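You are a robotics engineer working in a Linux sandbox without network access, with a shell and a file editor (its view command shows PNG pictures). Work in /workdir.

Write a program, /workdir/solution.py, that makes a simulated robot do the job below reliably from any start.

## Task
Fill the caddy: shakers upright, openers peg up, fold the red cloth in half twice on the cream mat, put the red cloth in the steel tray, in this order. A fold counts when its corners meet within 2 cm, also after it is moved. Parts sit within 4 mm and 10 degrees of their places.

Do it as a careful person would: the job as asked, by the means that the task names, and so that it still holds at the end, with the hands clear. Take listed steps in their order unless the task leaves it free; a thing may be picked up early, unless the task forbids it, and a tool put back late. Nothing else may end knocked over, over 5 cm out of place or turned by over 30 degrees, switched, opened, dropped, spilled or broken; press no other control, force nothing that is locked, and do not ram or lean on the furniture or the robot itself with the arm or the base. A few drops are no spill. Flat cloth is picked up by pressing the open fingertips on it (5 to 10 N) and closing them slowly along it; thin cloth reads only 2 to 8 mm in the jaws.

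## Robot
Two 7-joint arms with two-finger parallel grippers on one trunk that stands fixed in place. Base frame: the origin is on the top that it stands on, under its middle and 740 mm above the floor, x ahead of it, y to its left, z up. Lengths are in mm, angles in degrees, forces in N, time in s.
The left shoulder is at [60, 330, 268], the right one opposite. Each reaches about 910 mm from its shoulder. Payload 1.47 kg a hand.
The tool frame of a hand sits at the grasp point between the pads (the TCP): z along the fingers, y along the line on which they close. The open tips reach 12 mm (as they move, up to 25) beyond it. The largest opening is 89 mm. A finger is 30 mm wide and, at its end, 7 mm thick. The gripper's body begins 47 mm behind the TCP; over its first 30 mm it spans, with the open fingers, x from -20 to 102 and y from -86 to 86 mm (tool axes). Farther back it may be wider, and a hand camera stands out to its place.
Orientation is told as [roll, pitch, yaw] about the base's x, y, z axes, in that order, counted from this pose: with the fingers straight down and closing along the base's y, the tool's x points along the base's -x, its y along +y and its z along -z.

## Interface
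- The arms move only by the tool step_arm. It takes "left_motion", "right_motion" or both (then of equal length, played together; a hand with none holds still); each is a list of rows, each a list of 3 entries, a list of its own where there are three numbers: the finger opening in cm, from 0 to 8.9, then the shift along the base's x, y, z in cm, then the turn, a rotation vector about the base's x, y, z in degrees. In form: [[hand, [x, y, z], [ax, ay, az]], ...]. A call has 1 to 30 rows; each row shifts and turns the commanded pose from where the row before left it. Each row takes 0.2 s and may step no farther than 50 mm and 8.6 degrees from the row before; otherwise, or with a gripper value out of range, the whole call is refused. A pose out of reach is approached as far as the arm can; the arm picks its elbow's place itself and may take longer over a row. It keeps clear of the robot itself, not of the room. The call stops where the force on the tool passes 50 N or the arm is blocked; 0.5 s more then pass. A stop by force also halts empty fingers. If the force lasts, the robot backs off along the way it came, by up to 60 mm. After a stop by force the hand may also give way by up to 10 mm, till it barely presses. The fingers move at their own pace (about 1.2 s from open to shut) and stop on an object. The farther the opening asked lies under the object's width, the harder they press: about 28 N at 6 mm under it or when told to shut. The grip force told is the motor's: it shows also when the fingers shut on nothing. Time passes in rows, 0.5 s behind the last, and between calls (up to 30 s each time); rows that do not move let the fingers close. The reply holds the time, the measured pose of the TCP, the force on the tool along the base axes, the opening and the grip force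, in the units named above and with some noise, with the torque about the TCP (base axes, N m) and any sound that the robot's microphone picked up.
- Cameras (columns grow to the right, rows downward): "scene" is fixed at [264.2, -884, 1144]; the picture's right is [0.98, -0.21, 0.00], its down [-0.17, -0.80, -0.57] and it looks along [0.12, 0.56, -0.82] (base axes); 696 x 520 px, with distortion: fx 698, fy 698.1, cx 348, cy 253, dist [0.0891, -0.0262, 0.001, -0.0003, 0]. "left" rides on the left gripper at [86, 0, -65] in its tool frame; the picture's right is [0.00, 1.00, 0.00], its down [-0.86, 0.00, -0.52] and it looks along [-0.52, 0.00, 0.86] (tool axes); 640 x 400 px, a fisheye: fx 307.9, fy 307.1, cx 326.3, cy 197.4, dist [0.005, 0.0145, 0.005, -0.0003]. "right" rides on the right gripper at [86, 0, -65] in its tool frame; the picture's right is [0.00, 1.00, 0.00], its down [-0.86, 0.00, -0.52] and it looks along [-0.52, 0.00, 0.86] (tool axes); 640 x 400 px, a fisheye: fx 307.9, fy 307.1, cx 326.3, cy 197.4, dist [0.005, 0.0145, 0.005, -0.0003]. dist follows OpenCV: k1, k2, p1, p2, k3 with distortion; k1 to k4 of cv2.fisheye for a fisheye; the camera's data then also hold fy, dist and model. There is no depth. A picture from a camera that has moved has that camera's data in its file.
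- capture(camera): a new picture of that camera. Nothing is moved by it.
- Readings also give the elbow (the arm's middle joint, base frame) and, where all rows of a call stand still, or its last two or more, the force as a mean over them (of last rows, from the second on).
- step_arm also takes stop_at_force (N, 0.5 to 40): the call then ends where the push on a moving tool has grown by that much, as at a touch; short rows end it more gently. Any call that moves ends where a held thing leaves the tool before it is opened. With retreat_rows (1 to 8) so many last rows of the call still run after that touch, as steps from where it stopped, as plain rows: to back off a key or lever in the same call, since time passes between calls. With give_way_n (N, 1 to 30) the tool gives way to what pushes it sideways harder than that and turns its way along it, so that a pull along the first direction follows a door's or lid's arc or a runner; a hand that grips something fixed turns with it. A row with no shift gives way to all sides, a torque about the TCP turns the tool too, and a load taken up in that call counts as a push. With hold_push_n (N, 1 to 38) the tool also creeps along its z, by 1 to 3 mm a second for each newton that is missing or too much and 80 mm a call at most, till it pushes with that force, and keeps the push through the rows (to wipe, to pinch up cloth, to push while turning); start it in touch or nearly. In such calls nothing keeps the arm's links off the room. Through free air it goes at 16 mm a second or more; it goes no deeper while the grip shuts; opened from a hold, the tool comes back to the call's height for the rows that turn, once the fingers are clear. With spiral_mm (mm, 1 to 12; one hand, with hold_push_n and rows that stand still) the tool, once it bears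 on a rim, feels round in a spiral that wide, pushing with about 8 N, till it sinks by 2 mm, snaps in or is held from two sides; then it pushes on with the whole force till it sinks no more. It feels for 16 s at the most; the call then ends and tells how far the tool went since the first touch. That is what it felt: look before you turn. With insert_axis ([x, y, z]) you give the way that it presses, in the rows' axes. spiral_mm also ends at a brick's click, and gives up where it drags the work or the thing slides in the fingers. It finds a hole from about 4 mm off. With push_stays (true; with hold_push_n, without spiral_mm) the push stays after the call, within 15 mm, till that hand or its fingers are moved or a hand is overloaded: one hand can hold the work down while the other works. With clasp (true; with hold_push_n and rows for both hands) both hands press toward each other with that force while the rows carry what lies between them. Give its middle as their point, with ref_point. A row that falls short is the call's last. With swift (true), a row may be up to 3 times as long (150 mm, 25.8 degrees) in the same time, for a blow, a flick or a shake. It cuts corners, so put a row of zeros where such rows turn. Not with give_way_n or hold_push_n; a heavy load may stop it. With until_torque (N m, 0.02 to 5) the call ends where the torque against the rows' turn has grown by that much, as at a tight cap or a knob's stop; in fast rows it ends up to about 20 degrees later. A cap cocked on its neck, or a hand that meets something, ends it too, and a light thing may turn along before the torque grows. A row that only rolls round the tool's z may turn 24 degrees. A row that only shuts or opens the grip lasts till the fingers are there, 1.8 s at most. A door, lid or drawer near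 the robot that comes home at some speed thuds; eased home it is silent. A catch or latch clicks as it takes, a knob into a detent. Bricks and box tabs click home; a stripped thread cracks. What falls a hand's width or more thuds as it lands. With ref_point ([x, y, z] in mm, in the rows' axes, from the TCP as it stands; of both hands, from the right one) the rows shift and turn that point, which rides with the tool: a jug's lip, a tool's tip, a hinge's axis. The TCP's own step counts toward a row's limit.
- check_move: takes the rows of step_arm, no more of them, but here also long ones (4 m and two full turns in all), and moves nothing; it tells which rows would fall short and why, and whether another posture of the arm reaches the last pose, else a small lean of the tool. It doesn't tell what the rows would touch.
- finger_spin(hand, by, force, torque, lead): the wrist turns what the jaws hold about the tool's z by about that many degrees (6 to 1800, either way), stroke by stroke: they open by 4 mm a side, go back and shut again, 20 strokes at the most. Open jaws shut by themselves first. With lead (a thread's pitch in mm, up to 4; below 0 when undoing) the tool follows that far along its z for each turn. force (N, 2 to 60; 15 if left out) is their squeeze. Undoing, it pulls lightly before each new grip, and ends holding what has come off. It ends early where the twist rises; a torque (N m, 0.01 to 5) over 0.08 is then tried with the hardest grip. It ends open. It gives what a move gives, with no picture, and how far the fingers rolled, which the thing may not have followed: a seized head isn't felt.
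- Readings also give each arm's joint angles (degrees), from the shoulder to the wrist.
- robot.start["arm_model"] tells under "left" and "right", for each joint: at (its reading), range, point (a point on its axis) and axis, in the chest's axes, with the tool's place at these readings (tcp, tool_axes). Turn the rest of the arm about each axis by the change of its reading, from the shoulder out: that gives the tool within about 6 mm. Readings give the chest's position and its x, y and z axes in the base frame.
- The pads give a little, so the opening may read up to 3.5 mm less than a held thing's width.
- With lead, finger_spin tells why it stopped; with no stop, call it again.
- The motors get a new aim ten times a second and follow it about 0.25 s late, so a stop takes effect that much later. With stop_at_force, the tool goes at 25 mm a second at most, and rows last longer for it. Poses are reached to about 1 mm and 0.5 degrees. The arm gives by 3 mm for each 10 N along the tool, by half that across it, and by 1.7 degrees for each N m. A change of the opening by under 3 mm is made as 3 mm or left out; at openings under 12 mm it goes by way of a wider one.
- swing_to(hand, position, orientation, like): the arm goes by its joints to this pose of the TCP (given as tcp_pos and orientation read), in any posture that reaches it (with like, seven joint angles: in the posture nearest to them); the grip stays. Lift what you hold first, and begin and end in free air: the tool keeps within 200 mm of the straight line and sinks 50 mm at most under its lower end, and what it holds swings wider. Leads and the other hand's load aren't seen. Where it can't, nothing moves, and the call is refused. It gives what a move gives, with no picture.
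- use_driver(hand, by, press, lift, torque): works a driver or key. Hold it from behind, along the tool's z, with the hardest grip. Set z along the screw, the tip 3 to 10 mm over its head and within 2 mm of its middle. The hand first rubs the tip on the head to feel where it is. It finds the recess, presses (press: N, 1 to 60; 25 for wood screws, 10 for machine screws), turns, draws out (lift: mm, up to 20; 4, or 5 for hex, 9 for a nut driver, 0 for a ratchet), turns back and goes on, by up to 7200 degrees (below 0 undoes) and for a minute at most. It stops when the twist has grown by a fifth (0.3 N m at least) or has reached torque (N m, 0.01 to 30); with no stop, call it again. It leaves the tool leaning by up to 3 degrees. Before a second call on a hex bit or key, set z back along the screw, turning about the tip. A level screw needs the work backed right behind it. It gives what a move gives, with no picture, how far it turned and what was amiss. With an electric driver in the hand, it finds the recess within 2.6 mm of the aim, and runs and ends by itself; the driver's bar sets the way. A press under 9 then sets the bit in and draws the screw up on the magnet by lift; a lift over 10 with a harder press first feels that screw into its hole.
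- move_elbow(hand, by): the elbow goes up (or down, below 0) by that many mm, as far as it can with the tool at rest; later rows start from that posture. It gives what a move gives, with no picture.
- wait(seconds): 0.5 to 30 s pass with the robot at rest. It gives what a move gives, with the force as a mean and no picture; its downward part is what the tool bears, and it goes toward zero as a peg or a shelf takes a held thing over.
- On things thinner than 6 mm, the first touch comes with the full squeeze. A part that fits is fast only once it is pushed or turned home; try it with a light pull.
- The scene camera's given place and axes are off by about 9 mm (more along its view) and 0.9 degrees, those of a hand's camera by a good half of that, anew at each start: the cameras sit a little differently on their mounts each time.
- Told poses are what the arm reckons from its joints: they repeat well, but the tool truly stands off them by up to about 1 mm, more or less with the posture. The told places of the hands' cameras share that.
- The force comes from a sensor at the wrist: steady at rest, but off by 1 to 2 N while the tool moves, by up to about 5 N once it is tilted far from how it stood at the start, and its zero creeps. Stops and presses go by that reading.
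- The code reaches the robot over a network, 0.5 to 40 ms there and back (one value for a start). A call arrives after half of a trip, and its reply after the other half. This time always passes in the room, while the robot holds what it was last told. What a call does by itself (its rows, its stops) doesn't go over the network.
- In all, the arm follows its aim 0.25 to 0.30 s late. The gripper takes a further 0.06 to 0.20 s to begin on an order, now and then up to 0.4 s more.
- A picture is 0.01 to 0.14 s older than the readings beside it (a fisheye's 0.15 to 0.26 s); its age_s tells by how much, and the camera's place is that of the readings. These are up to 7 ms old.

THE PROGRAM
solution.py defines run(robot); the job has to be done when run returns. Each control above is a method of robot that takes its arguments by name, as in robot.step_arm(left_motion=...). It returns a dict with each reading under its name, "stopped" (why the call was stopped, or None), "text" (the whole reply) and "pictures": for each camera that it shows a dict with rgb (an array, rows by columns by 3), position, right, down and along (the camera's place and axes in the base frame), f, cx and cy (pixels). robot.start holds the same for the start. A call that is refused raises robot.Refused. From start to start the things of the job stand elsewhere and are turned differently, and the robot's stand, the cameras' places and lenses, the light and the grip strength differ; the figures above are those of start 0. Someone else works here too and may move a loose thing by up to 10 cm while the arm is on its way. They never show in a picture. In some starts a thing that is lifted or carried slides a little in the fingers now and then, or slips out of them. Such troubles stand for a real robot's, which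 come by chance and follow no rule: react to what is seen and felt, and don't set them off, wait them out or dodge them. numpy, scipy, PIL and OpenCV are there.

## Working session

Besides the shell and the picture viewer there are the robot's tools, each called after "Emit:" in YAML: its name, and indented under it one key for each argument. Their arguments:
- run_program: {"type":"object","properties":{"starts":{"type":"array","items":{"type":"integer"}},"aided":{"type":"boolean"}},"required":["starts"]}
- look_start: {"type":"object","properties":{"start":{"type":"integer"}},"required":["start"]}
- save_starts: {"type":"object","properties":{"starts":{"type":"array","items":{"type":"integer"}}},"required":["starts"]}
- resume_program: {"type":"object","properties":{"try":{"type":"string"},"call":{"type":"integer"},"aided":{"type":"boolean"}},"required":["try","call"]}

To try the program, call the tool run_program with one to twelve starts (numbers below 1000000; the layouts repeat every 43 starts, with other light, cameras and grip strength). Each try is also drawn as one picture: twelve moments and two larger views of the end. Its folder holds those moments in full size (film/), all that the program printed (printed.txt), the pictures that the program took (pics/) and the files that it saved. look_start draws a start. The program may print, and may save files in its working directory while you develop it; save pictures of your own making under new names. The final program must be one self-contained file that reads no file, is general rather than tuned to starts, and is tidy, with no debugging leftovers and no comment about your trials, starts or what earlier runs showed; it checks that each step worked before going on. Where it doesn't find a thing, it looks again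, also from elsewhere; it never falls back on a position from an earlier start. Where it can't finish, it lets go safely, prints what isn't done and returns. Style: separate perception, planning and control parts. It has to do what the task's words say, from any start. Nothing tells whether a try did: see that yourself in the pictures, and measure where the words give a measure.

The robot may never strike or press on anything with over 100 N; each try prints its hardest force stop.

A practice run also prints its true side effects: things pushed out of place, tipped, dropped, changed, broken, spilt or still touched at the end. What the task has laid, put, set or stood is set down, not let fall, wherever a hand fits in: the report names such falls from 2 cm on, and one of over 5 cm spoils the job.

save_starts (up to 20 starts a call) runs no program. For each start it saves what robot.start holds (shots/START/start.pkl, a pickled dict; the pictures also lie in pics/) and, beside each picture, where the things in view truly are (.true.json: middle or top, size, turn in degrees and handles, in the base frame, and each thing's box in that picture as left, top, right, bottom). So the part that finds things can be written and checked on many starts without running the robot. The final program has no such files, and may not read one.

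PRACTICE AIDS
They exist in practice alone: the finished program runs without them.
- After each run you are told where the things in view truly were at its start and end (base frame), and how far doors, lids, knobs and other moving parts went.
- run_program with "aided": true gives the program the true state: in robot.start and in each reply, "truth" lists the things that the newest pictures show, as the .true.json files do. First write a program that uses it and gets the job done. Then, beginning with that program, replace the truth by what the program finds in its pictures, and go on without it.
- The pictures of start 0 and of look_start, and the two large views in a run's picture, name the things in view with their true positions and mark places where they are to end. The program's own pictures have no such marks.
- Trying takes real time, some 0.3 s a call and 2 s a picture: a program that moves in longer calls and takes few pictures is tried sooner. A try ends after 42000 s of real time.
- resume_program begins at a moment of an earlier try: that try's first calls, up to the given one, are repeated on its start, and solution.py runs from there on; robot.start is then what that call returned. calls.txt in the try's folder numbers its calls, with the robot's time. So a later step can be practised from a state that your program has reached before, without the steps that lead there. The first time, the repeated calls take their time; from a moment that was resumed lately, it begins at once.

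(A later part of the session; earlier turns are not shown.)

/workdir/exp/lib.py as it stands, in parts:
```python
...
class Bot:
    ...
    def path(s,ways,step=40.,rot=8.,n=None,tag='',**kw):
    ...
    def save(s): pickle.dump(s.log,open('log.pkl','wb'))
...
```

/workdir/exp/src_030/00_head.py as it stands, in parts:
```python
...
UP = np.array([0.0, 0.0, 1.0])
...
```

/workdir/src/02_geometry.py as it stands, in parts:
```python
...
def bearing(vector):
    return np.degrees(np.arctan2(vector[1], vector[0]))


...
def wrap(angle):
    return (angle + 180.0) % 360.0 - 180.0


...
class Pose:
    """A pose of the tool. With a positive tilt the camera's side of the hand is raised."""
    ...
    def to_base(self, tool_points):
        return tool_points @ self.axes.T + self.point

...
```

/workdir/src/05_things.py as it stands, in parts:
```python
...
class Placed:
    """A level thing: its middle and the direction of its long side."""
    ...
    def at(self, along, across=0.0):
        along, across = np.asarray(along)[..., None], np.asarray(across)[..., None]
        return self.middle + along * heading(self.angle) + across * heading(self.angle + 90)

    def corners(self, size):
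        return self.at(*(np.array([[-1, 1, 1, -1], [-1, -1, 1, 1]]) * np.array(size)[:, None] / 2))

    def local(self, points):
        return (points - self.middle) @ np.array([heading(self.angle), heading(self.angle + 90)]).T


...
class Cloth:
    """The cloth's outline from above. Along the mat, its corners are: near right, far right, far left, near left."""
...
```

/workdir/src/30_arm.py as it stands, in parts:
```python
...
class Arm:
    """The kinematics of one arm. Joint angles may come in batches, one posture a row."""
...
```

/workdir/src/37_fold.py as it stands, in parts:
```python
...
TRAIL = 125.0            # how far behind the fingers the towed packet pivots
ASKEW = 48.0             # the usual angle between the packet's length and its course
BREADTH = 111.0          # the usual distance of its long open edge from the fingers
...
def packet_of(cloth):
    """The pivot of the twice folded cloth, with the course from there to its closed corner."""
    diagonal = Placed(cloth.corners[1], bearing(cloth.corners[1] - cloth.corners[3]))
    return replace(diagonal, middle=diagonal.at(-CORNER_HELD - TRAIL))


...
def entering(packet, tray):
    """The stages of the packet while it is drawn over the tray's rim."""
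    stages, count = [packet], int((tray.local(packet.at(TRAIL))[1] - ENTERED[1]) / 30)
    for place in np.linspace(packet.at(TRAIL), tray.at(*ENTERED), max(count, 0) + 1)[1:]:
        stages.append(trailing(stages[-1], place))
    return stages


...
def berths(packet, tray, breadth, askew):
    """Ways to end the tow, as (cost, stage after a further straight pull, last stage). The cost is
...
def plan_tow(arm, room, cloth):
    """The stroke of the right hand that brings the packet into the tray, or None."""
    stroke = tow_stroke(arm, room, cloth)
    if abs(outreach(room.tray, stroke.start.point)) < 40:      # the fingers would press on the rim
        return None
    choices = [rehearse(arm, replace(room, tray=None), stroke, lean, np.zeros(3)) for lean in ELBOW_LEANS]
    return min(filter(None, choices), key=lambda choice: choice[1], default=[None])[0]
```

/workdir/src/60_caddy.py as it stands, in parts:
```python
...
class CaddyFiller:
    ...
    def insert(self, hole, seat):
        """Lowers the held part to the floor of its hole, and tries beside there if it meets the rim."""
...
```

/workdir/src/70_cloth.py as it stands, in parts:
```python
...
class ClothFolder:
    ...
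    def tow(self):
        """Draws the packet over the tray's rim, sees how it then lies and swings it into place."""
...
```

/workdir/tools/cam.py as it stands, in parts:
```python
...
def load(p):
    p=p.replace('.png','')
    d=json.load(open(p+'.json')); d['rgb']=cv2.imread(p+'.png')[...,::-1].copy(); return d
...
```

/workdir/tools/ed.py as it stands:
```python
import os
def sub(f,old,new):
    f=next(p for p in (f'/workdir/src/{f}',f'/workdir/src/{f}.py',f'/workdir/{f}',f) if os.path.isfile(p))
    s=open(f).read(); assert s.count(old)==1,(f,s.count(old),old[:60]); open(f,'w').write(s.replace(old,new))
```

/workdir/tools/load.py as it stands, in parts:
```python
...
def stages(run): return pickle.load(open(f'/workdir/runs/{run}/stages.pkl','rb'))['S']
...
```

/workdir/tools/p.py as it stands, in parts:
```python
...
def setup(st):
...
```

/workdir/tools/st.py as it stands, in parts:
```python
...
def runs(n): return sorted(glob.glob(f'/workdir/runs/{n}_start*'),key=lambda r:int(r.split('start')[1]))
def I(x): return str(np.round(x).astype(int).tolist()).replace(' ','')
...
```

```bash
cd /workdir && cat src/37_fold.py; cat dev/final.sh
```

```text
# ---------------------------------------------------------------- planning: the cloth

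SIDES = ("right", "left")
READY = 180.0            # height of the TCP at which a hand gets ready
CLOTH_HOVER = 120.0
LET_GO = 25.0            # the opening at which the fingers leave the cloth
ELBOW_LEANS = (0, 15, -15, -23, 30, -30, 45, -45, -55)
PACKET = np.array(CLOTH_SIZE) / 2            # the size of the cloth when folded twice

# The first fold. Its crease is laid ahead of the mat's middle and a little to the left, which
# leaves some bare mat on the right for the fingers that begin the second fold.
CREASE_PLACES = (120.0, 90.0, 150.0, 180.0, 60.0)
CREASE_ASIDE = 10.0
CREASE_INSETS = {"right": 15.0, "left": 28.0}    # of the pinches, from the ends of the line that halves the cloth
CREASE_LEADS = {"right": -2.0, "left": 2.5}      # and ahead of that line
CREASE_SKEW = 3.5        # how far the cloth turns to the right on being folded
CREASE_LEAN = 15.0       # of the hands as they lay the crease down
RIDGE = 20.0             # height of the ridge that the fingers draw up
DRAG = 35.0              # how far the cloth is drawn along the mat, to pull its lower half taut

# The second fold.
# Each way to hold the hem: the pinch's distance from the hem's open end, and how far the wrist
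# leans away from the other hand and back. The later ones serve where room or reach is short.
HEM_HOLDS = {"right": ((26.0, 0, 0), (26.0, 12, 0)),
             "left": ((180.0, 0, 0), (180.0, 12, 12), (180.0, 14, 22), (160.0, 12, 12), (140.0, 14, 12))}
HEM_SHORT = {"right": 31.5, "left": 28.0}        # how far before the other hem the fingers open
HEM_DRIFT = 3.5          # how far the hem slides toward its closed end on being pinched and let go
BRUSHES = {"right": (39.0, 18.0, 5.0), "left": (10.0, 45.0, 0.0)}    # their length, last height and slant
PAT_FORCE = 5.0

# The way into the tray.
CORNER_HELD = 42.0       # how far inside the packet's closed corner the fingers shut
CORNER_TURN = 32.0       # of their sweep, toward the soft second crease: the stiff first one would roll over
TOW_YAW = 98.0           # of the hand, to the right of its course
TRAIL = 125.0            # how far behind the fingers the towed packet pivots
ASKEW = 48.0             # the usual angle between the packet's length and its course
BREADTH = 111.0          # the usual distance of its long open edge from the fingers
ENTERED = (-66.0, -15.0)     # where the fingers stop for a look at that edge, in the tray's axes
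TOW_HEIGHT = 35.0
RIM_HEIGHT = 70.0        # of the fingers over the tray's rim, so that what hangs from them clears it


@dataclass(frozen=True)
class Pinch:
    """How the fingers take up the cloth. At an edge, one of them stands `depth` inside it while
    the other, on which the hand leans, sweeps in from outside."""
    opening: float
    force: float
    depth: float = 0.0
    lean: float = 0.0


CREASE_PINCH = Pinch(48.0, 7.0)
HEM_PINCH = Pinch(56.0, 6.0, 44.0, 3.3)
CORNER_PINCH = Pinch(50.0, 5.0, 42.0, 8.0)


@dataclass(frozen=True)
class Stroke:
    """What one hand does with the cloth."""
    start: Pose                  # with the open fingertips just over the cloth
    sweep: np.ndarray            # the direction toward the finger that stands still, or zeros
    lift: np.ndarray             # the first shift with the cloth in the fingers
    carry: list
    lay: list
    leave: list                  # out of the cloth, and up
    ready: Pose = None
    joints: np.ndarray = None    # the posture at `ready`

    def aimed(self, shift):
        """The stroke with the place where it lays the cloth shifted."""
        return replace(self, lay=[pose.moved(shift) for pose in self.lay], leave=[pose.moved(shift) for pose in self.leave])


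def tips_at(place, height, yaw, lean=np.zeros(3)):
    """The pose with the shut fingertips at a height over a place. The wrist leans along `lean`,
    a level vector in degrees."""
    return Pose(level(place, height + tip_reach(0)), yaw).turned(np.cross(UP, lean), level(place, height))


def edge_start(edge, course, yaw, pinch, height, lean=np.zeros(3)):
    """The pose from which the fingers sweep an edge inward along a course."""
    ahead = heading(course)
    return tips_at(edge + ahead * (pinch.depth - pinch.opening / 2), height, yaw, lean - ahead * pinch.lean)


def crease_strokes(side, cloth, goal):
    """Strokes for the first fold. Both hands pinch up the line that halves the cloth and lift it until
    the halves hang side by side. Then they lay it down at the goal, so flatly that the hems trail."""
    right, left = cloth.corners[:2].mean(axis=0), cloth.corners[2:].mean(axis=0)
    line, outward = Placed((right + left) / 2, bearing(left - right) - 90), 1 if side == "left" else -1
    across, hang = outward * (np.linalg.norm(left - right) / 2 - CREASE_INSETS[side]), PACKET[0] - RIDGE
    for turn in (-90 * outward, 90 * outward):
        def tips(axes, ahead, height, lean=0.0):
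            return tips_at(axes.at(CREASE_LEADS[side] + ahead, across), height, axes.angle + turn, heading(axes.angle) * lean)

        yield Stroke(tips(line, 0, CLOTH_TOP + 4), np.zeros(3), UP * 32, carry=[tips(goal, -DRAG - hang - 50, hang + 40)],
                     lay=[tips(goal, 20 - DRAG - hang, hang - 5), tips(goal, -DRAG - 0.55 * hang, 0.84 * hang),
                          tips(goal, -DRAG - RIDGE, 22, CREASE_LEAN), tips(goal, 0, 14, CREASE_LEAN)],
                     leave=[tips(goal, 25, 34, CREASE_LEAN), tips(goal, 25, CLOTH_HOVER)])


def hem_strokes(side, cloth):
    """Strokes for the second fold. Both hands sweep up the hem on the right and bring it over in an
    arc to the hem on the left. There they open, and one finger of each brushes it flat."""
    near, far, _, opposite = cloth.corners
    course, width = bearing(opposite - near), np.linalg.norm(opposite - near)
    ahead, inward, radius = heading(course), unit(far - near), 0.89 * (PACKET[1] - 30)
    yaw, end = course + (90 if side == "left" else -90), width - HEM_SHORT[side]
    brush, brush_height, slant = BRUSHES[side]
    for inset, spread, back in HEM_HOLDS[side]:
        edge = near + inward * inset

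        def tips(along, height, lean, aside=0.0):
            lean = ahead * (lean - back * along / width) - heading(yaw) * spread * min(height / 80, 1)
            return tips_at(edge + ahead * along - inward * (HEM_DRIFT + aside), height, yaw, lean)

        arc = [tips(width / 2 - radius * np.cos(np.radians(angle)), 16 + (radius - 8) * np.sin(np.radians(angle)), max(angle - 60, 0) / 5)
               for angle in (35, 60, 90, 115, 135)]
        yield Stroke(edge_start(edge, course, yaw, HEM_PINCH, 11.0), ahead, ahead * 6 + UP * 27, arc,
                     lay=[tips(end - 8, 34, 15), tips(end, 15, 15)],
                     leave=[tips(end + brush, height, 0, slant) for height in (brush_height, CLOTH_HOVER)])


def packet_of(cloth):
    """The pivot of the twice folded cloth, with the course from there to its closed corner."""
    diagonal = Placed(cloth.corners[1], bearing(cloth.corners[1] - cloth.corners[3]))
    return replace(diagonal, middle=diagonal.at(-CORNER_HELD - TRAIL))


def trailing(packet, place):
    """The packet after a short pull of the fingers to a place."""
    course = packet.angle + wrap(bearing(place - packet.middle) - packet.angle)
    return Placed(level(place, 0) - heading(course) * TRAIL, course)


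def entering(packet, tray):
    """The stages of the packet while it is drawn over the tray's rim."""
    stages, count = [packet], int((tray.local(packet.at(TRAIL))[1] - ENTERED[1]) / 30)
    for place in np.linspace(packet.at(TRAIL), tray.at(*ENTERED), max(count, 0) + 1)[1:]:
        stages.append(trailing(stages[-1], place))
    return stages


def outreach(tray, points):
    """How far the points reach over the tray's sides; below zero where all lie inside."""
    return (abs(tray.local(points)) - np.array(TRAY_SIZE) / 2).max()


def towing(arm, packet, height, beyond=0.0):
    """The pose that holds the packet by its closed corner. Far out, the wrist leans back, for more
    reach and to keep the camera off the wall."""
    place = packet.at(TRAIL + beyond)
    back = level(arm.shoulder - place, 0)
    lean = np.interp(np.linalg.norm(back), (480, 570, 700, 800), (0, 18, 23, 38))
    return tips_at(place, height, packet.angle - TOW_YAW, unit(back) * lean)


def berths(packet, tray, breadth, askew):
    """Ways to end the tow, as (cost, stage after a further straight pull, last stage). The cost is
    low where the packet ends far from the tray's sides."""
    for pull, along, across in itertools.product(range(0, 61, 10), (42, 52, 62), range(-70, -9, 3)):
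        start, place = replace(packet, middle=packet.at(pull)), tray.at(along, across)
        if pull == 0 or np.linalg.norm(level(place - start.middle, 0)) > TRAIL + 30:
            end = trailing(start, place)
            axes = Placed(place, end.angle + askew)
            outline = replace(axes, middle=axes.at(38 - PACKET[0] / 2, breadth + 3 - PACKET[1] / 2)).corners(PACKET)
            yield outreach(tray, outline) + abs(along - 52) / 5 + abs(pull - 20) / 20, start, end


def berthed(stroke, arm, room, packet, edge=None):
    """The stroke with an end that swings the packet square into the tray and lays it down there.
    `edge` tells how its long open edge was seen to lie; some of that turn wears off on the way."""
    breadth, turn = edge or (BREADTH, 0.0)
    for _, start, end in sorted(berths(packet, room.tray, breadth, ASKEW + 0.62 * turn), key=lambda berth: berth[0]):
        leave = [towing(arm, end, 50.0, 9.0), towing(arm, end, CLOTH_HOVER, -30.0)]
        if room.gaps(placed_balls(leave, hand_balls(LET_GO))).min() > 5:
            break
    stages = [Placed(*stage) for stage in zip(np.linspace(start.middle, end.middle, 5), np.linspace(start.angle, end.angle, 5))]
    return replace(stroke, lay=[*(towing(arm, stage, TOW_HEIGHT) for stage in stages), towing(arm, end, 26.0, 3.0)], leave=leave)


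def tow_stroke(arm, room, cloth):
    """The stroke that draws the packet into the tray by its closed corner, where no layer can stay behind."""
    stages = entering(packet_of(cloth), room.tray)
    course = stages[0].angle + 180 - CORNER_TURN
    start = edge_start(stages[0].at(TRAIL) - heading(course) * CORNER_PINCH.depth, course, course - 270, CORNER_PINCH, 19.0)
    before_rim = [room.tray.local(stage.at(TRAIL))[1] - TRAY_SIZE[1] / 2 for stage in stages]
    heights = np.interp(before_rim, (-120, -50, 45, 105), (TOW_HEIGHT, RIM_HEIGHT, RIM_HEIGHT, TOW_HEIGHT + 10))
    stroke = Stroke(start, heading(course), UP * 20, [towing(arm, *step) for step in zip(stages, heights)], [], [])
    return berthed(stroke, arm, room, stages[-1])


def postures_along(arm, joints, poses):
    """The poses and the postures halfway along and at the end of each leg, or None if the arm does not get through."""
    way, path = [], []
    for start, goal in zip(poses, poses[1:]):
        halfway = start.towards(goal, 0.5)
        for steps in (straight(start, halfway), straight(halfway, goal)):
            if len(followed := arm.follow(joints, steps)) < len(steps):
                return None
            joints = followed[-1]
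            way, path = [*way, steps[-1]], [*path, joints]
    return way, path


def rehearse(arm, room, stroke, elbow_lean, aside):
    """The stroke with a pose to get ready in, its cost and the balls that cover the arm along it;
    None if the arm cannot do it with its elbow leaning so."""
    start, joints = stroke.start, arm.leaning(stroke.start, elbow_lean)
    if joints is None or arm.slack(joints) < 4:
        return None
    ready = Pose(level(start.point + aside, READY), start.yaw + arm.sense * (joints[6] - np.clip(joints[6], -100, 100)))
    back = postures_along(arm, joints, [start, start.at_height(CLOTH_HOVER), ready])
    on = back and postures_along(arm, joints, [start, *stroke.carry, *stroke.lay, *stroke.leave])
    if on is None:
        return None
    way, path = back[0][::-1] + on[0], np.array(back[1][::-1] + on[1])
    # The same postures with the shoulder's joints the other way round may be easier to get into.
    twin = path * (1, -1, 1, 1, 1, 1, 1) + np.copysign(180, path[0, 2]) * np.array([1, 0, -1, 0, 0, 0, 0])
    path = max((path, twin), key=lambda joints: (abs(joints[0, 2]) < 108, arm.slack(joints).min()))
    slack, gap = arm.slack(path).min(), clearances(arm, room, way, path, LET_GO).min()
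    if slack < 4 or gap < 4:
        return None
    cost = abs(elbow_lean) / 30 + max(15 - slack, 0) / 4 + max(12 - abs(path[:, 5]).min(), 0) / 4
    return replace(stroke, ready=arm.wound(ready, path[0]), joints=path[0]), cost, arm_balls(arm, way, path, LET_GO)


def apart(balls, others):
    gaps = np.linalg.norm(balls[:, :, None, :3] - others[:, None, :, :3], axis=-1)
    return (gaps - balls[:, :, None, 3] - others[:, None, :, 3]).min()


def plan_hands(arms, room, strokes_for):
    """The best pair of strokes in which the arms keep clear of each other, and its cost; None if
    there is none. strokes_for(side) gives the strokes that a hand may use, the preferred one first."""
    choices = []
    for side, turn in zip(SIDES, (-90, 90)):
        aside = heading(room.mat.angle + turn) * 60
        choices.append([(found[0], found[1] + rank, found[2]) for rank, stroke in enumerate(strokes_for(side))
                        for lean in ELBOW_LEANS if (found := rehearse(arms[side], room, stroke, lean, aside))])
        if not choices[-1]:
            return None, np.inf
    best, least = None, np.inf
    for (right, right_cost, right_balls), (left, left_cost, left_balls) in itertools.product(*choices):
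        if right_cost + left_cost < least and (gap := apart(right_balls, left_balls)) > -5:
            if (cost := right_cost + left_cost + max(10 - gap, 0) / 4) < least:
                best, least = {"right": right, "left": left}, cost
    return best, least


def plan_second_fold(arms, room, cloth):
    return plan_hands(arms, room, lambda side: hem_strokes(side, cloth))


def plan_first_fold(arms, room, cloth):
    """The strokes of a first fold that leaves room for the second, or None; and the middle of the cloth after it."""
    best, least = (None, cloth.middle), np.inf
    for place in CREASE_PLACES:
        goal = Placed(room.mat.at(place, CREASE_ASIDE), room.mat.angle + CREASE_SKEW)
        halved = Cloth(Placed(goal.at(RIDGE - PACKET[0] / 2), room.mat.angle).corners((PACKET[0], CLOTH_SIZE[1])))
        strokes, cost = plan_hands(arms, room, lambda side: crease_strokes(side, cloth, goal))
        if cost < least and (cost := cost + plan_second_fold(arms, room, halved)[1]) < least:
            best, least = (strokes, halved.middle), cost
        if least < 4.5:
            break
    return best


def plan_tow(arm, room, cloth):
    """The stroke of the right hand that brings the packet into the tray, or None."""
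    stroke = tow_stroke(arm, room, cloth)
    if abs(outreach(room.tray, stroke.start.point)) < 40:      # the fingers would press on the rim
        return None
    choices = [rehearse(arm, replace(room, tray=None), stroke, lean, np.zeros(3)) for lean in ELBOW_LEANS]
    return min(filter(None, choices), key=lambda choice: choice[1], default=[None])[0]
#!/bin/bash
cd /workdir; cat src/*.py | grep -v '^ *print("  \|^ *self\.note(' > solution.py; python3 -c "import ast;ast.parse(open('solution.py').read())"; wc -l solution.py
```

```bash
cd /workdir && ls runs/034_start29/ runs/034_start29/pics | tail -8; python3 - <<'E'
from PIL import Image
import glob
ims=[]
for s in (19,21,26,29,32,35):
    im=Image.open(f'runs/034_start{s}/film.png'); W,H=im.size
    ims.append(im.crop((640,600,1280,1000)))
M=Image.new('RGB',(1920,800))
for i,im in enumerate(ims): M.paste(im,((i%3)*640,(i//3)*400))
M.save('view/m.png')
E
```

```text
237_right.json
237_right.png
239_right.json
239_right.png
245_right.json
245_right.png
248_right.json
248_right.png
```

View /workdir/view/m.png

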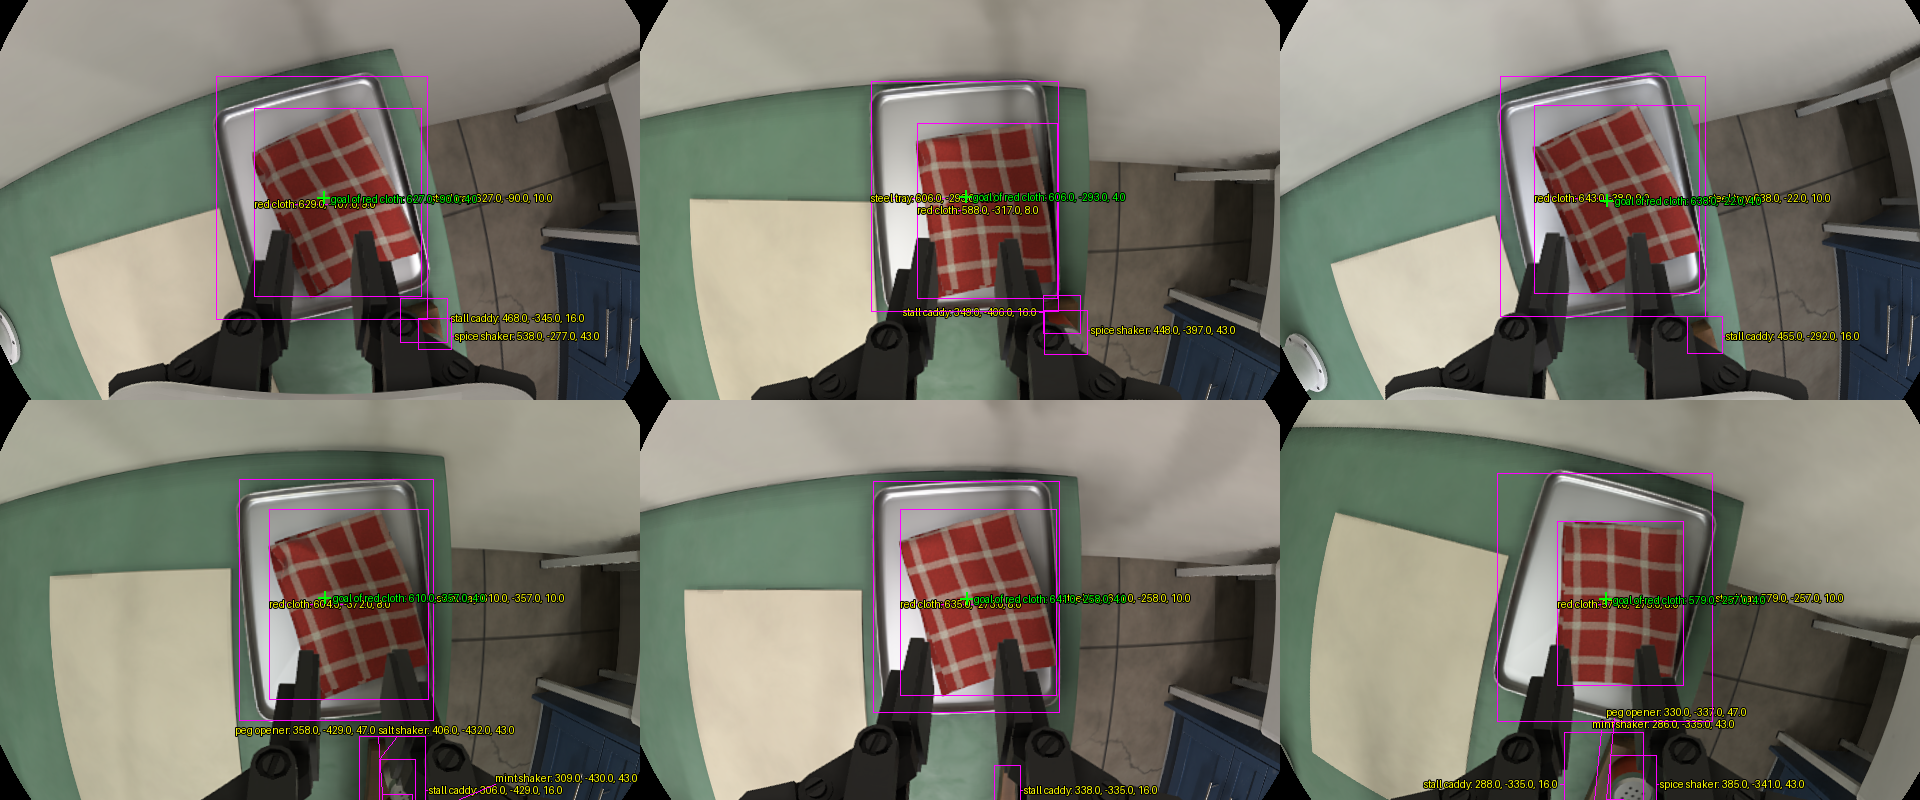

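```bash
cd /workdir && cat tools/t8.py; cat tools/load.py; grep -n "def note" -A22 dev/r4.py | head -60
```

```text
import sys; sys.path.insert(0,'/workdir/tools')
from load import *
from st import runs,I,sp,loc
for n in sys.argv[1:]:
  for r in runs(n):
    D=pickle.load(open(r+'/stages.pkl','rb')); S=D['S']; T=[s['tag'] for s in S]; j=T.index('tow'); m2,pre,lift,tow,laid,fin=S[j-3:j+3]
    d=lambda s:I(s['c'][2]-s['c'][3]); tr=Placed(**fin['tray']); k=tr.local(fin['seen_cloth']); k2=loc(m2['mat'],m2['seen_cloth'])
    own=tr.local(np.array(fin['t']['own_corners'],float)).mean(0); pk=Placed(**tow['packet']); 
    hold=tr.local(Pose(**laid['poses'][0]).to_base(UP*25))
    print(r.split('start')[1],D['v'].get('CORNER_TURN'),'w',lift['w'][0],'top',[round(s['t']['top_z']) for s in (m2,lift,tow,laid,fin)],'c2-c3',*[d(s) for s in (m2,fin)],'c3mv',I(lift['c'][3]-m2['c'][3]),'m2y',I(k2[[0,3],1]),'br',tow['breadth'] and round(tow['breadth']),'hold',I(hold),'own',I(own),'seen',*[I(q) for q in k],'ang %.0f'%bearing(k[1]+k[2]-k[0]-k[3]))
import sys,glob,json,pickle,cv2,numpy as np,os
G={}
exec(''.join(open(f).read() for f in sorted(glob.glob('/workdir/src/*.py'))),G)
def shot(path):
    j=json.load(open(path.replace('.png','.json'))); j['rgb']=cv2.imread(path)[...,::-1].copy(); return j
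def pic(run,n,cam='right'):
    m,t=pickle.load(open(f'/workdir/runs/{run}/mount.pkl','rb')); return G['Picture'](shot(f'/workdir/runs/{run}/pics/{int(n):03d}_{cam}.png'),m,t)
def pics(run,cam='right'): return sorted(int(os.path.basename(f)[:3]) for f in glob.glob(f'/workdir/runs/{run}/pics/*_{cam}.png'))[1:]
globals().update({k:v for k,v in G.items() if not k.startswith('__')})
def captures(run,cam='right'):
    """spy call number -> picture number"""
    ns=[n for n,name,kw,r in pickle.load(open(f'/workdir/runs/{run}/log.pkl','rb')) if name=='capture' and kw['camera']==cam]
    return dict(zip(ns,pics(run,cam)))
def stages(run): return pickle.load(open(f'/workdir/runs/{run}/stages.pkl','rb'))['S']
def stage_pic(run,s,cam='right'):
    c=captures(run,cam); return pic(run,c[max(n for n in c if n<=s['n'])],cam)
def topview(p,g):
    px=p.project(g.points).astype(np.float32); return cv2.remap(p.shot['rgb'][...,::-1],px[...,0],px[...,1],1)
19:    def note(self,tag,**values):
20-        second=any(e['tag']=='m1' for e in self.S)
21-        if tag in('lift','laid','pat') and SPY.truth: self.scout.shoot()
22-        self.record(tag,**values)
23-        if tag=='lift' and second and VARIANT.get('stop'): raise SystemExit
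24-ClothFolder=DevFolder
25-def dropper(seed):
26-    """Practice only: lets each part go once during its carry, to try the recovery."""
27-    rng=np.random.default_rng(seed); done=set(); chosen=[*rng.permutation(3)[:2],3+rng.integers(2)]; real=CaddyFiller.carry; anew=Scout.find_parts_anew
28-    def carry(self,plan_way,seat):
29-        key=len(self.room.filled); rig=self.rig
30-        if key in done or key not in chosen: return real(self,plan_way,seat)
31-        way=plan_way(self.arm,replace(self.room,allowance=1.5),self.load,rig.pose('right'),rig.joints('right'),seat)
32-        if way is None: return real(self,plan_way,seat)
33-        done.add(key); rows=rig._rows({'right':way},30.0)['right']; at=min(int(rng.integers(2,7)),len(rows)-1); rows=rows[:at+3]
34-        rig.opening['right']=2*self.load.kind.radius+4
35-        for r in rows[at:]: r[0]=rig.opening['right']/10
36-        print('DROP',self.load.kind.name,'row',at); rig._play({'right':rows}); raise Failure('dropped on purpose')
37-    def find_parts_anew(self):
38-        try: anew(self)
39-        finally:
40-            T=SPY.known
41-            print('  TRUTH',[(t['name'][:5],np.round(t['centre']).astype(int).tolist(),round(t['tilt']),round(t['yaw'])) for t in T.values() if 'shaker' in t['name'] or 'opener' in t['name'] or 'caddy' in t['name']])
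```

```bash
cd /workdir && cat > tools/t9.py <<'E'
import sys; sys.path.insert(0,'/workdir/tools')
from load import *
from st import runs,I,sp,loc
for n in sys.argv[1:]:
  for r in runs(n):
    D=pickle.load(open(r+'/stages.pkl','rb')); S=D['S']; T=[s['tag'] for s in S]; j=T.index('tow'); m2,pre,lift,tow,laid,fin=S[j-3:j+3]
    tr=Placed(**fin['tray']); k=tr.local(fin['seen_cloth']); pk=Placed(**tow['packet']); br,turn=tow['edge'] or (BREADTH,0)
    c,start,end=min(berths(pk,tr,br,ASKEW+0.62*turn),key=lambda b:b[0])
    hold=tr.local(Pose(**laid['poses'][0]).to_base(UP*25))
    print(r.split('start')[1],'pivot',I(tr.local(pk.middle)),'course %.0f'%wrap(pk.angle-tr.angle),'br %.0f turn %.1f'%(br,turn),'pull %.0f'%np.linalg.norm(start.middle-pk.middle),'end',I(tr.local(end.at(TRAIL))),'hold',I(hold),'pred ang %.0f'%wrap(end.angle+ASKEW+.62*turn-tr.angle),'ang %.0f'%bearing(k[1]+k[2]-k[0]-k[3]),'ys',I(k[:,1]),'xs',I(k[:,0]), 'mid',I(tr.local(np.array(fin['t']['centre'],float))))
E
python3 tools/t9.py 034 033 2>&1 | cut -c1-200
```

```text
19 pivot [-70,110] course -88 br 115 turn 6.0 pull 0 end [52,-46] hold [54,-48] pred ang -0 ang 10 ys [-101,-62,68,45] xs [-94,91,71,-113] mid [-10,-11]
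21 pivot [-87,108] course -80 br 118 turn 10.0 pull 0 end [52,-46] hold [45,-63] pred ang 6 ang 6 ys [-102,-84,52,31] xs [-110,77,70,-132] mid [-19,-22]
23 pivot [-68,110] course -89 br 114 turn 0.0 pull 20 end [52,-46] hold [55,-48] pred ang -1 ang 9 ys [-102,-67,66,47] xs [-94,89,74,-109] mid [-11,-13]
26 pivot [-88,108] course -80 br 112 turn 4.0 pull 0 end [52,-43] hold [54,-45] pred ang 3 ang 12 ys [-104,-63,71,36] xs [-90,94,72,-113] mid [-10,-15]
29 pivot [-82,109] course -83 br 116 turn 14.0 pull 0 end [52,-43] hold [54,-45] pred ang 8 ang 12 ys [-100,-58,73,35] xs [-84,96,69,-115] mid [-7,-12]
30 pivot [-91,107] course -78 br 117 turn 7.0 pull 0 end [52,-46] hold [55,-49] pred ang 5 ang 11 ys [-102,-65,70,29] xs [-96,89,65,-136] mid [-13,-13]
32 pivot [-87,108] course -80 br 111 turn 0.0 pull 0 end [52,-43] hold [54,-44] pred ang 1 ang 13 ys [-102,-59,75,27] xs [-89,93,66,-138] mid [-8,-15]
33 pivot [-80,109] course -83 br 117 turn 3.0 pull 0 end [52,-49] hold [54,-52] pred ang -0 ang 6 ys [-93,-68,66,49] xs [-96,88,78,-108] mid [-7,-12]
34 pivot [-65,110] course -90 br 112 turn 2.0 pull 20 end [52,-46] hold [54,-48] pred ang 0 ang 9 ys [-102,-67,65,44] xs [-95,89,74,-112] mid [-8,-15]
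35 pivot [-93,107] course -78 br 127 turn 20.0 pull 0 end [52,-52] hold [54,-54] pred ang 13 ang 11 ys [-105,-68,68,32] xs [-87,97,72,-112] mid [-5,-18]
36 pivot [-95,107] course -76 br 112 turn 6.0 pull 0 end [52,-40] hold [55,-41] pred ang 7 ang 12 ys [-104,-61,72,35] xs [-86,100,74,-111] mid [-5,-14]
37 pivot [-88,108] course -80 br 117 turn 11.0 pull 0 end [52,-43] hold [55,-44] pred ang 8 ang 13 ys [-102,-58,75,31] xs [-91,94,64,-118] mid [-10,-15]
Traceback (most recent call last):
  File "/workdir/tools/t9.py", line 7, in <module>
    tr=Placed(**fin['tray']); k=tr.local(fin['seen_cloth']); pk=Placed(**tow['packet']); br,turn=tow['edge'] or (BREADTH,0)
                                                                                                 ~~~^^^^^^^^
KeyError: 'edge'
```

```bash
cd /workdir && cp -r src exp/src_036 && python3 - <<'E'
import sys; sys.path.insert(0,'tools')
from ed import sub
f='src/37_fold.py'
sub(f,'''ENTERED = (-66.0, -15.0)     # where the fingers stop for a look at that edge, in the tray's axes
''','''ENTERED = (-18.0, -15.0)     # where the fingers stop for a look at that edge, in the tray's axes
OVERSWING = 1.25         # how much farther than its course the packet then swings
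''')
sub(f,'''            axes = Placed(place, end.angle + askew)
''','''            axes = Placed(place, packet.angle + askew + OVERSWING * (end.angle - packet.angle))
''')
sub(f,'ASKEW + 0.62 * turn','ASKEW + 0.3 * turn')
E
ls tools; grep -n "plan_tow" tools/*.py | head
```

```text
cam.py
clog.py
cm.py
cp.py
diag.py
dr.py
ed.py
f1.py
f2.py
f3.py
f4.py
f5.py
f6.py
f7.py
f8.py
fall.py
fin.py
folds.py
fp.py
gr.py
h2.py
hem.py
load.py
ly.py
m.py
m1.py
mc.py
mk.py
mkvar.py
mont.py
moved.py
p.py
pk.py
q.py
rob.py
st.py
summ.py
t8.py
t9.py
tow.py
towfit.py
towfit2.py
tr.py
tw.py
v.sh
why2.py
why3.py
why4.py
why5.py
why6.py
tools/p.py:20:    s2,cost=plan_second_fold(arms,room,half); tw=plan_tow(arms['right'],room,packet); k=packet.corners
tools/tw.py:11:            pk=Cloth(Placed(room.mat.at(place-75,84),room.mat.angle-5).corners((191,141))); o+='+' if plan_tow(arm,room,pk) else '-'
tools/why6.py:7:    pk=Cloth(Placed(room.mat.at((180 if room.mat.middle[0]<300 else 120)-75,84),room.mat.angle).corners((191,141))); t=time.time(); s=plan_tow(arm,room,pk); t=time.time()-t
```

```bash
cd /workdir && cat tools/tw.py; cat tools/st.py | head -20
```

```text
import sys,time; sys.path.insert(0,'/workdir/tools')
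from load import *
import load,p
L=[]
for a in sys.argv[1:]:
    if '=' in a: exec(a,load.G); print('\n'+a,end=': ')
    else: L=L or list(map(int,a.split(',')));  continue
    for st in L:
        start,room,cloth,c=p.setup(st); arm=Arm(start,'right'); o=''
        for place in (120,150,180):
            pk=Cloth(Placed(room.mat.at(place-75,84),room.mat.angle-5).corners((191,141))); o+='+' if plan_tow(arm,room,pk) else '-'
        print(st,o,end=' ',flush=True)
import sys,glob,pickle,numpy as np,itertools
def runs(n): return sorted(glob.glob(f'/workdir/runs/{n}_start*'),key=lambda r:int(r.split('start')[1]))
def I(x): return str(np.round(x).astype(int).tolist()).replace(' ','')
sp=lambda c:max(np.linalg.norm(a-b) for a,b in itertools.combinations(c,2))
def loc(P,pts):
    a=np.radians(P['angle']); return (np.array(pts,float)-P['middle'])[...,:2]@np.array([[np.cos(a),-np.sin(a)],[np.sin(a),np.cos(a)]])
if __name__=='__main__':
  for run in runs(sys.argv[1]):
    try: D=pickle.load(open(run+'/stages.pkl','rb'))
    except Exception: print(run,'-'); continue
    o=run.split('start')[1]+': '+' '.join(f'{k}={v}'.replace(' ','') for k,v in D['v'].items() if k!='start'); last=None; picks=0
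    for s in D['S']:
        t=s['tag']
        if t=='lift': o+=f" w{s['w'][0]}/{s['w'][1]}"; picks+=1
        if t[0]!='m' or t=='m0' or 'c' not in s or not (picks or last=='m2a'): continue
        last=t
        c=s['c']; picks=0
        if t=='m1': o+=f" |1 L{I(c[0]-c[3])} R{I(c[1]-c[2])}"
        else:
            d=c-c[3]; o+=f" |2 *{sp(c):.0f}/{sp(np.c_[c,s['z']]):.0f}* 0{I(d[0])} 1{I(d[1])} 2{I(d[2])} z{I(s['z'])}"
```

```bash
cd /workdir && cat > tools/t10.py <<'E'
import sys,time; sys.path.insert(0,'/workdir/tools')
from load import *
import load,p
from st import I
for st in map(int,sys.argv[1:]):
    start,room,cloth,c=p.setup(st); arm=Arm(start,'right'); o=''; tr=room.tray
    for place in (120,150,180):
        cl=Cloth(Placed(room.mat.at(place-75,84),room.mat.angle-3).corners((191,141))); s=plan_tow(arm,room,cl)
        pk=entering(packet_of(cl),tr)[-1]; cost,a,b=min(berths(pk,tr,BREADTH,ASKEW+2),key=lambda b:b[0])
        o+=f" {'+' if s else '-'} c{wrap(pk.angle-tr.angle):.0f} p{np.linalg.norm(a.middle-pk.middle):.0f} {I(tr.local(b.at(TRAIL)))} a{wrap(pk.angle+ASKEW+2+OVERSWING*(b.angle-pk.angle)-tr.angle):.0f} |"
    print(st,o,flush=True)
E
(python3 tools/t10.py $(seq 0 2 42) > /tmp/a.txt 2>&1 &) ; python3 tools/t10.py $(seq 1 2 42) > /tmp/b.txt 2>&1; sleep 20; cat /tmp/a.txt /tmp/b.txt | sort -n
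```

```text
0  + c-70 p0 [52,-43] a2 | + c-74 p0 [52,-43] a-0 | + c-78 p20 [52,-43] a1 |
1  + c-74 p0 [52,-43] a0 | + c-78 p20 [52,-43] a1 | + c-83 p10 [62,-43] a0 |
2  + c-73 p0 [52,-43] a0 | + c-78 p10 [52,-43] a-1 | + c-82 p20 [52,-43] a-1 |
3  + c-74 p0 [52,-43] a0 | + c-78 p20 [52,-43] a1 | + c-83 p10 [62,-43] a0 |
4  + c-74 p0 [52,-43] a0 | + c-78 p20 [52,-43] a1 | + c-83 p10 [62,-43] a0 |
5  + c-74 p0 [52,-43] a-0 | + c-78 p20 [52,-43] a1 | + c-83 p10 [62,-43] a0 |
6  + c-73 p0 [52,-43] a1 | + c-77 p10 [52,-43] a-0 | + c-81 p20 [52,-43] a-1 |
7  + c-72 p0 [52,-43] a1 | + c-77 p10 [52,-43] a0 | + c-81 p20 [52,-43] a-1 |
8  + c-70 p0 [52,-43] a2 | + c-75 p0 [52,-43] a-0 | + c-79 p20 [52,-43] a0 |
9  + c-73 p0 [52,-43] a1 | + c-77 p10 [52,-43] a-0 | + c-81 p20 [52,-43] a-1 |
10  + c-75 p0 [52,-43] a-1 | + c-79 p20 [52,-43] a0 | + c-83 p10 [62,-43] a-0 |
11  + c-73 p0 [52,-43] a1 | + c-77 p10 [52,-43] a-0 | + c-82 p20 [52,-43] a-1 |
12  + c-74 p0 [52,-43] a0 | + c-78 p20 [52,-43] a1 | + c-82 p10 [62,-43] a0 |
13  + c-70 p0 [52,-43] a2 | + c-74 p0 [52,-43] a0 | + c-78 p20 [52,-43] a1 |
14  + c-74 p0 [52,-43] a0 | + c-78 p10 [52,-43] a-1 | + c-82 p20 [52,-43] a-1 |
15  + c-72 p0 [52,-43] a1 | + c-76 p10 [52,-43] a0 | + c-81 p20 [52,-43] a-0 |
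16  + c-74 p0 [52,-43] a-0 | + c-79 p20 [52,-43] a1 | + c-83 p10 [62,-43] a0 |
17  + c-76 p10 [52,-43] a0 | + c-80 p20 [52,-43] a-0 | + c-85 p10 [62,-43] a-1 |
18  + c-74 p0 [52,-43] a0 | + c-78 p20 [52,-43] a1 | + c-83 p10 [62,-43] a0 |
19  + c-74 p0 [52,-43] a0 | + c-78 p20 [52,-43] a1 | + c-82 p10 [62,-43] a0 |
20  + c-73 p0 [52,-43] a0 | + c-77 p10 [52,-43] a-0 | + c-82 p20 [52,-43] a-1 |
21  + c-79 p20 [52,-43] a0 | + c-84 p10 [62,-43] a-0 | + c-88 p20 [62,-43] a-0 |
22  + c-73 p0 [52,-43] a0 | + c-78 p10 [52,-43] a-1 | + c-82 p20 [52,-43] a-1 |
23  + c-78 p20 [52,-43] a1 | + c-83 p10 [62,-43] a0 | + c-87 p20 [62,-43] a0 |
24  + c-78 p10 [52,-43] a-1 | + c-82 p20 [52,-43] a-1 | + c-86 p20 [62,-43] a0 |
25  + c-73 p0 [52,-43] a0 | + c-78 p10 [52,-43] a-1 | + c-82 p20 [52,-43] a-1 |
26  + c-69 p0 [52,-43] a3 | + c-74 p0 [52,-43] a0 | + c-78 p20 [52,-43] a1 |
27  + c-77 p10 [52,-43] a-0 | + c-82 p20 [52,-43] a-1 | + c-86 p20 [62,-43] a1 |
28  + c-74 p0 [52,-43] a0 | + c-78 p20 [52,-43] a1 | + c-83 p10 [62,-43] a0 |
29  + c-73 p0 [52,-43] a0 | + c-78 p10 [52,-43] a-1 | + c-82 p20 [52,-43] a-1 |
30  + c-73 p0 [52,-43] a0 | + c-78 p10 [52,-43] a-1 | + c-82 p20 [52,-43] a-1 |
31  + c-71 p0 [52,-43] a2 | + c-76 p10 [52,-43] a1 | + c-80 p20 [52,-43] a-0 |
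32  + c-75 p10 [52,-43] a1 | + c-79 p20 [52,-43] a0 | + c-84 p10 [62,-43] a-0 |
33  + c-78 p20 [52,-43] a1 | + c-82 p10 [62,-43] a1 | + c-87 p20 [62,-43] a0 |
34  + c-76 p10 [52,-43] a0 | + c-81 p20 [52,-43] a-0 | + c-85 p10 [62,-43] a-1 |
35  + c-74 p0 [52,-43] a0 | + c-78 p20 [52,-43] a1 | + c-83 p10 [62,-43] a0 |
36  + c-73 p0 [52,-43] a0 | + c-78 p10 [52,-43] a-1 | + c-82 p20 [52,-43] a-1 |
37  + c-74 p0 [52,-43] a0 | + c-78 p20 [52,-43] a1 | + c-83 p10 [62,-43] a0 |
38  + c-75 p10 [52,-43] a1 | + c-79 p20 [52,-43] a0 | + c-84 p10 [62,-43] a-0 |
39  + c-72 p0 [52,-43] a1 | + c-76 p10 [52,-43] a0 | + c-80 p20 [52,-43] a-0 |
40  + c-74 p0 [52,-43] a0 | + c-78 p20 [52,-43] a1 | + c-82 p10 [62,-43] a1 |
41  + c-73 p0 [52,-43] a0 | + c-78 p10 [52,-43] a-1 | + c-82 p20 [52,-43] a-1 |
42  + c-73 p0 [52,-43] a0 | + c-78 p10 [52,-43] a-1 | + c-82 p20 [52,-43] a-1 |
```

```bash
cd /workdir && dev/final.sh && python3 - <<'E'
import ast,re,collections
src=open('solution.py').read(); t=ast.parse(src)
names=collections.Counter(re.findall(r'[A-Za-z_][A-Za-z_0-9]*',src))
for n in ast.walk(t):
    if isinstance(n,(ast.FunctionDef,ast.ClassDef)) and names[n.name]<2: print('unused def',n.name)
for n in t.body:
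    if isinstance(n,ast.Assign):
        for x in ast.walk(n.targets[0]):
            if isinstance(x,ast.Name) and names[x.id]<2: print('unused const',x.id)
    if isinstance(n,(ast.Import,ast.ImportFrom)):
        for a in n.names:
            if names[a.asname or a.name]<2: print('unused import',a.name)
for f in ast.walk(t):
    if isinstance(f,ast.FunctionDef):
        st={x.id for x in ast.walk(f) if isinstance(x,ast.Name) and isinstance(x.ctx,ast.Store)}|{a.arg for a in f.args.args}
        ld={x.id for x in ast.walk(f) if isinstance(x,ast.Name) and isinstance(x.ctx,ast.Load)}
        u=st-ld-{'_','self'}
        if u: print('unused in',f.name,u)
L=src.split('\n'); print([ (i+1,len(l)) for i,l in enumerate(L) if len(l)>125])
print([l.strip()[:100] for l in L if 'print(' in l or 'open(' in l or 'truth' in l])
E
```

```text
2201 solution.py
unused import minimize
[(644, 132), (888, 130), (1342, 126), (1365, 138), (1426, 128), (1427, 129), (1770, 127), (1891, 129), (2045, 128), (2160, 130)]
['print(f"A look was left out: {failure}")', 'print(f"A look was left out: {failure}")', 'print("A part is not in its hole: looking for it.")', 'print(f"Looking again, because {failure}.")', 'print(f"Trying again, because {failure}.")', 'print(f"The hands take another way back, because {failure}.")', 'print(f"Not done: {what}, because {failure}.")', 'print(f"Not done: the whole job, because {failure}.")', 'print("Done: the caddy is filled and the cloth lies folded in the tray.")']
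```

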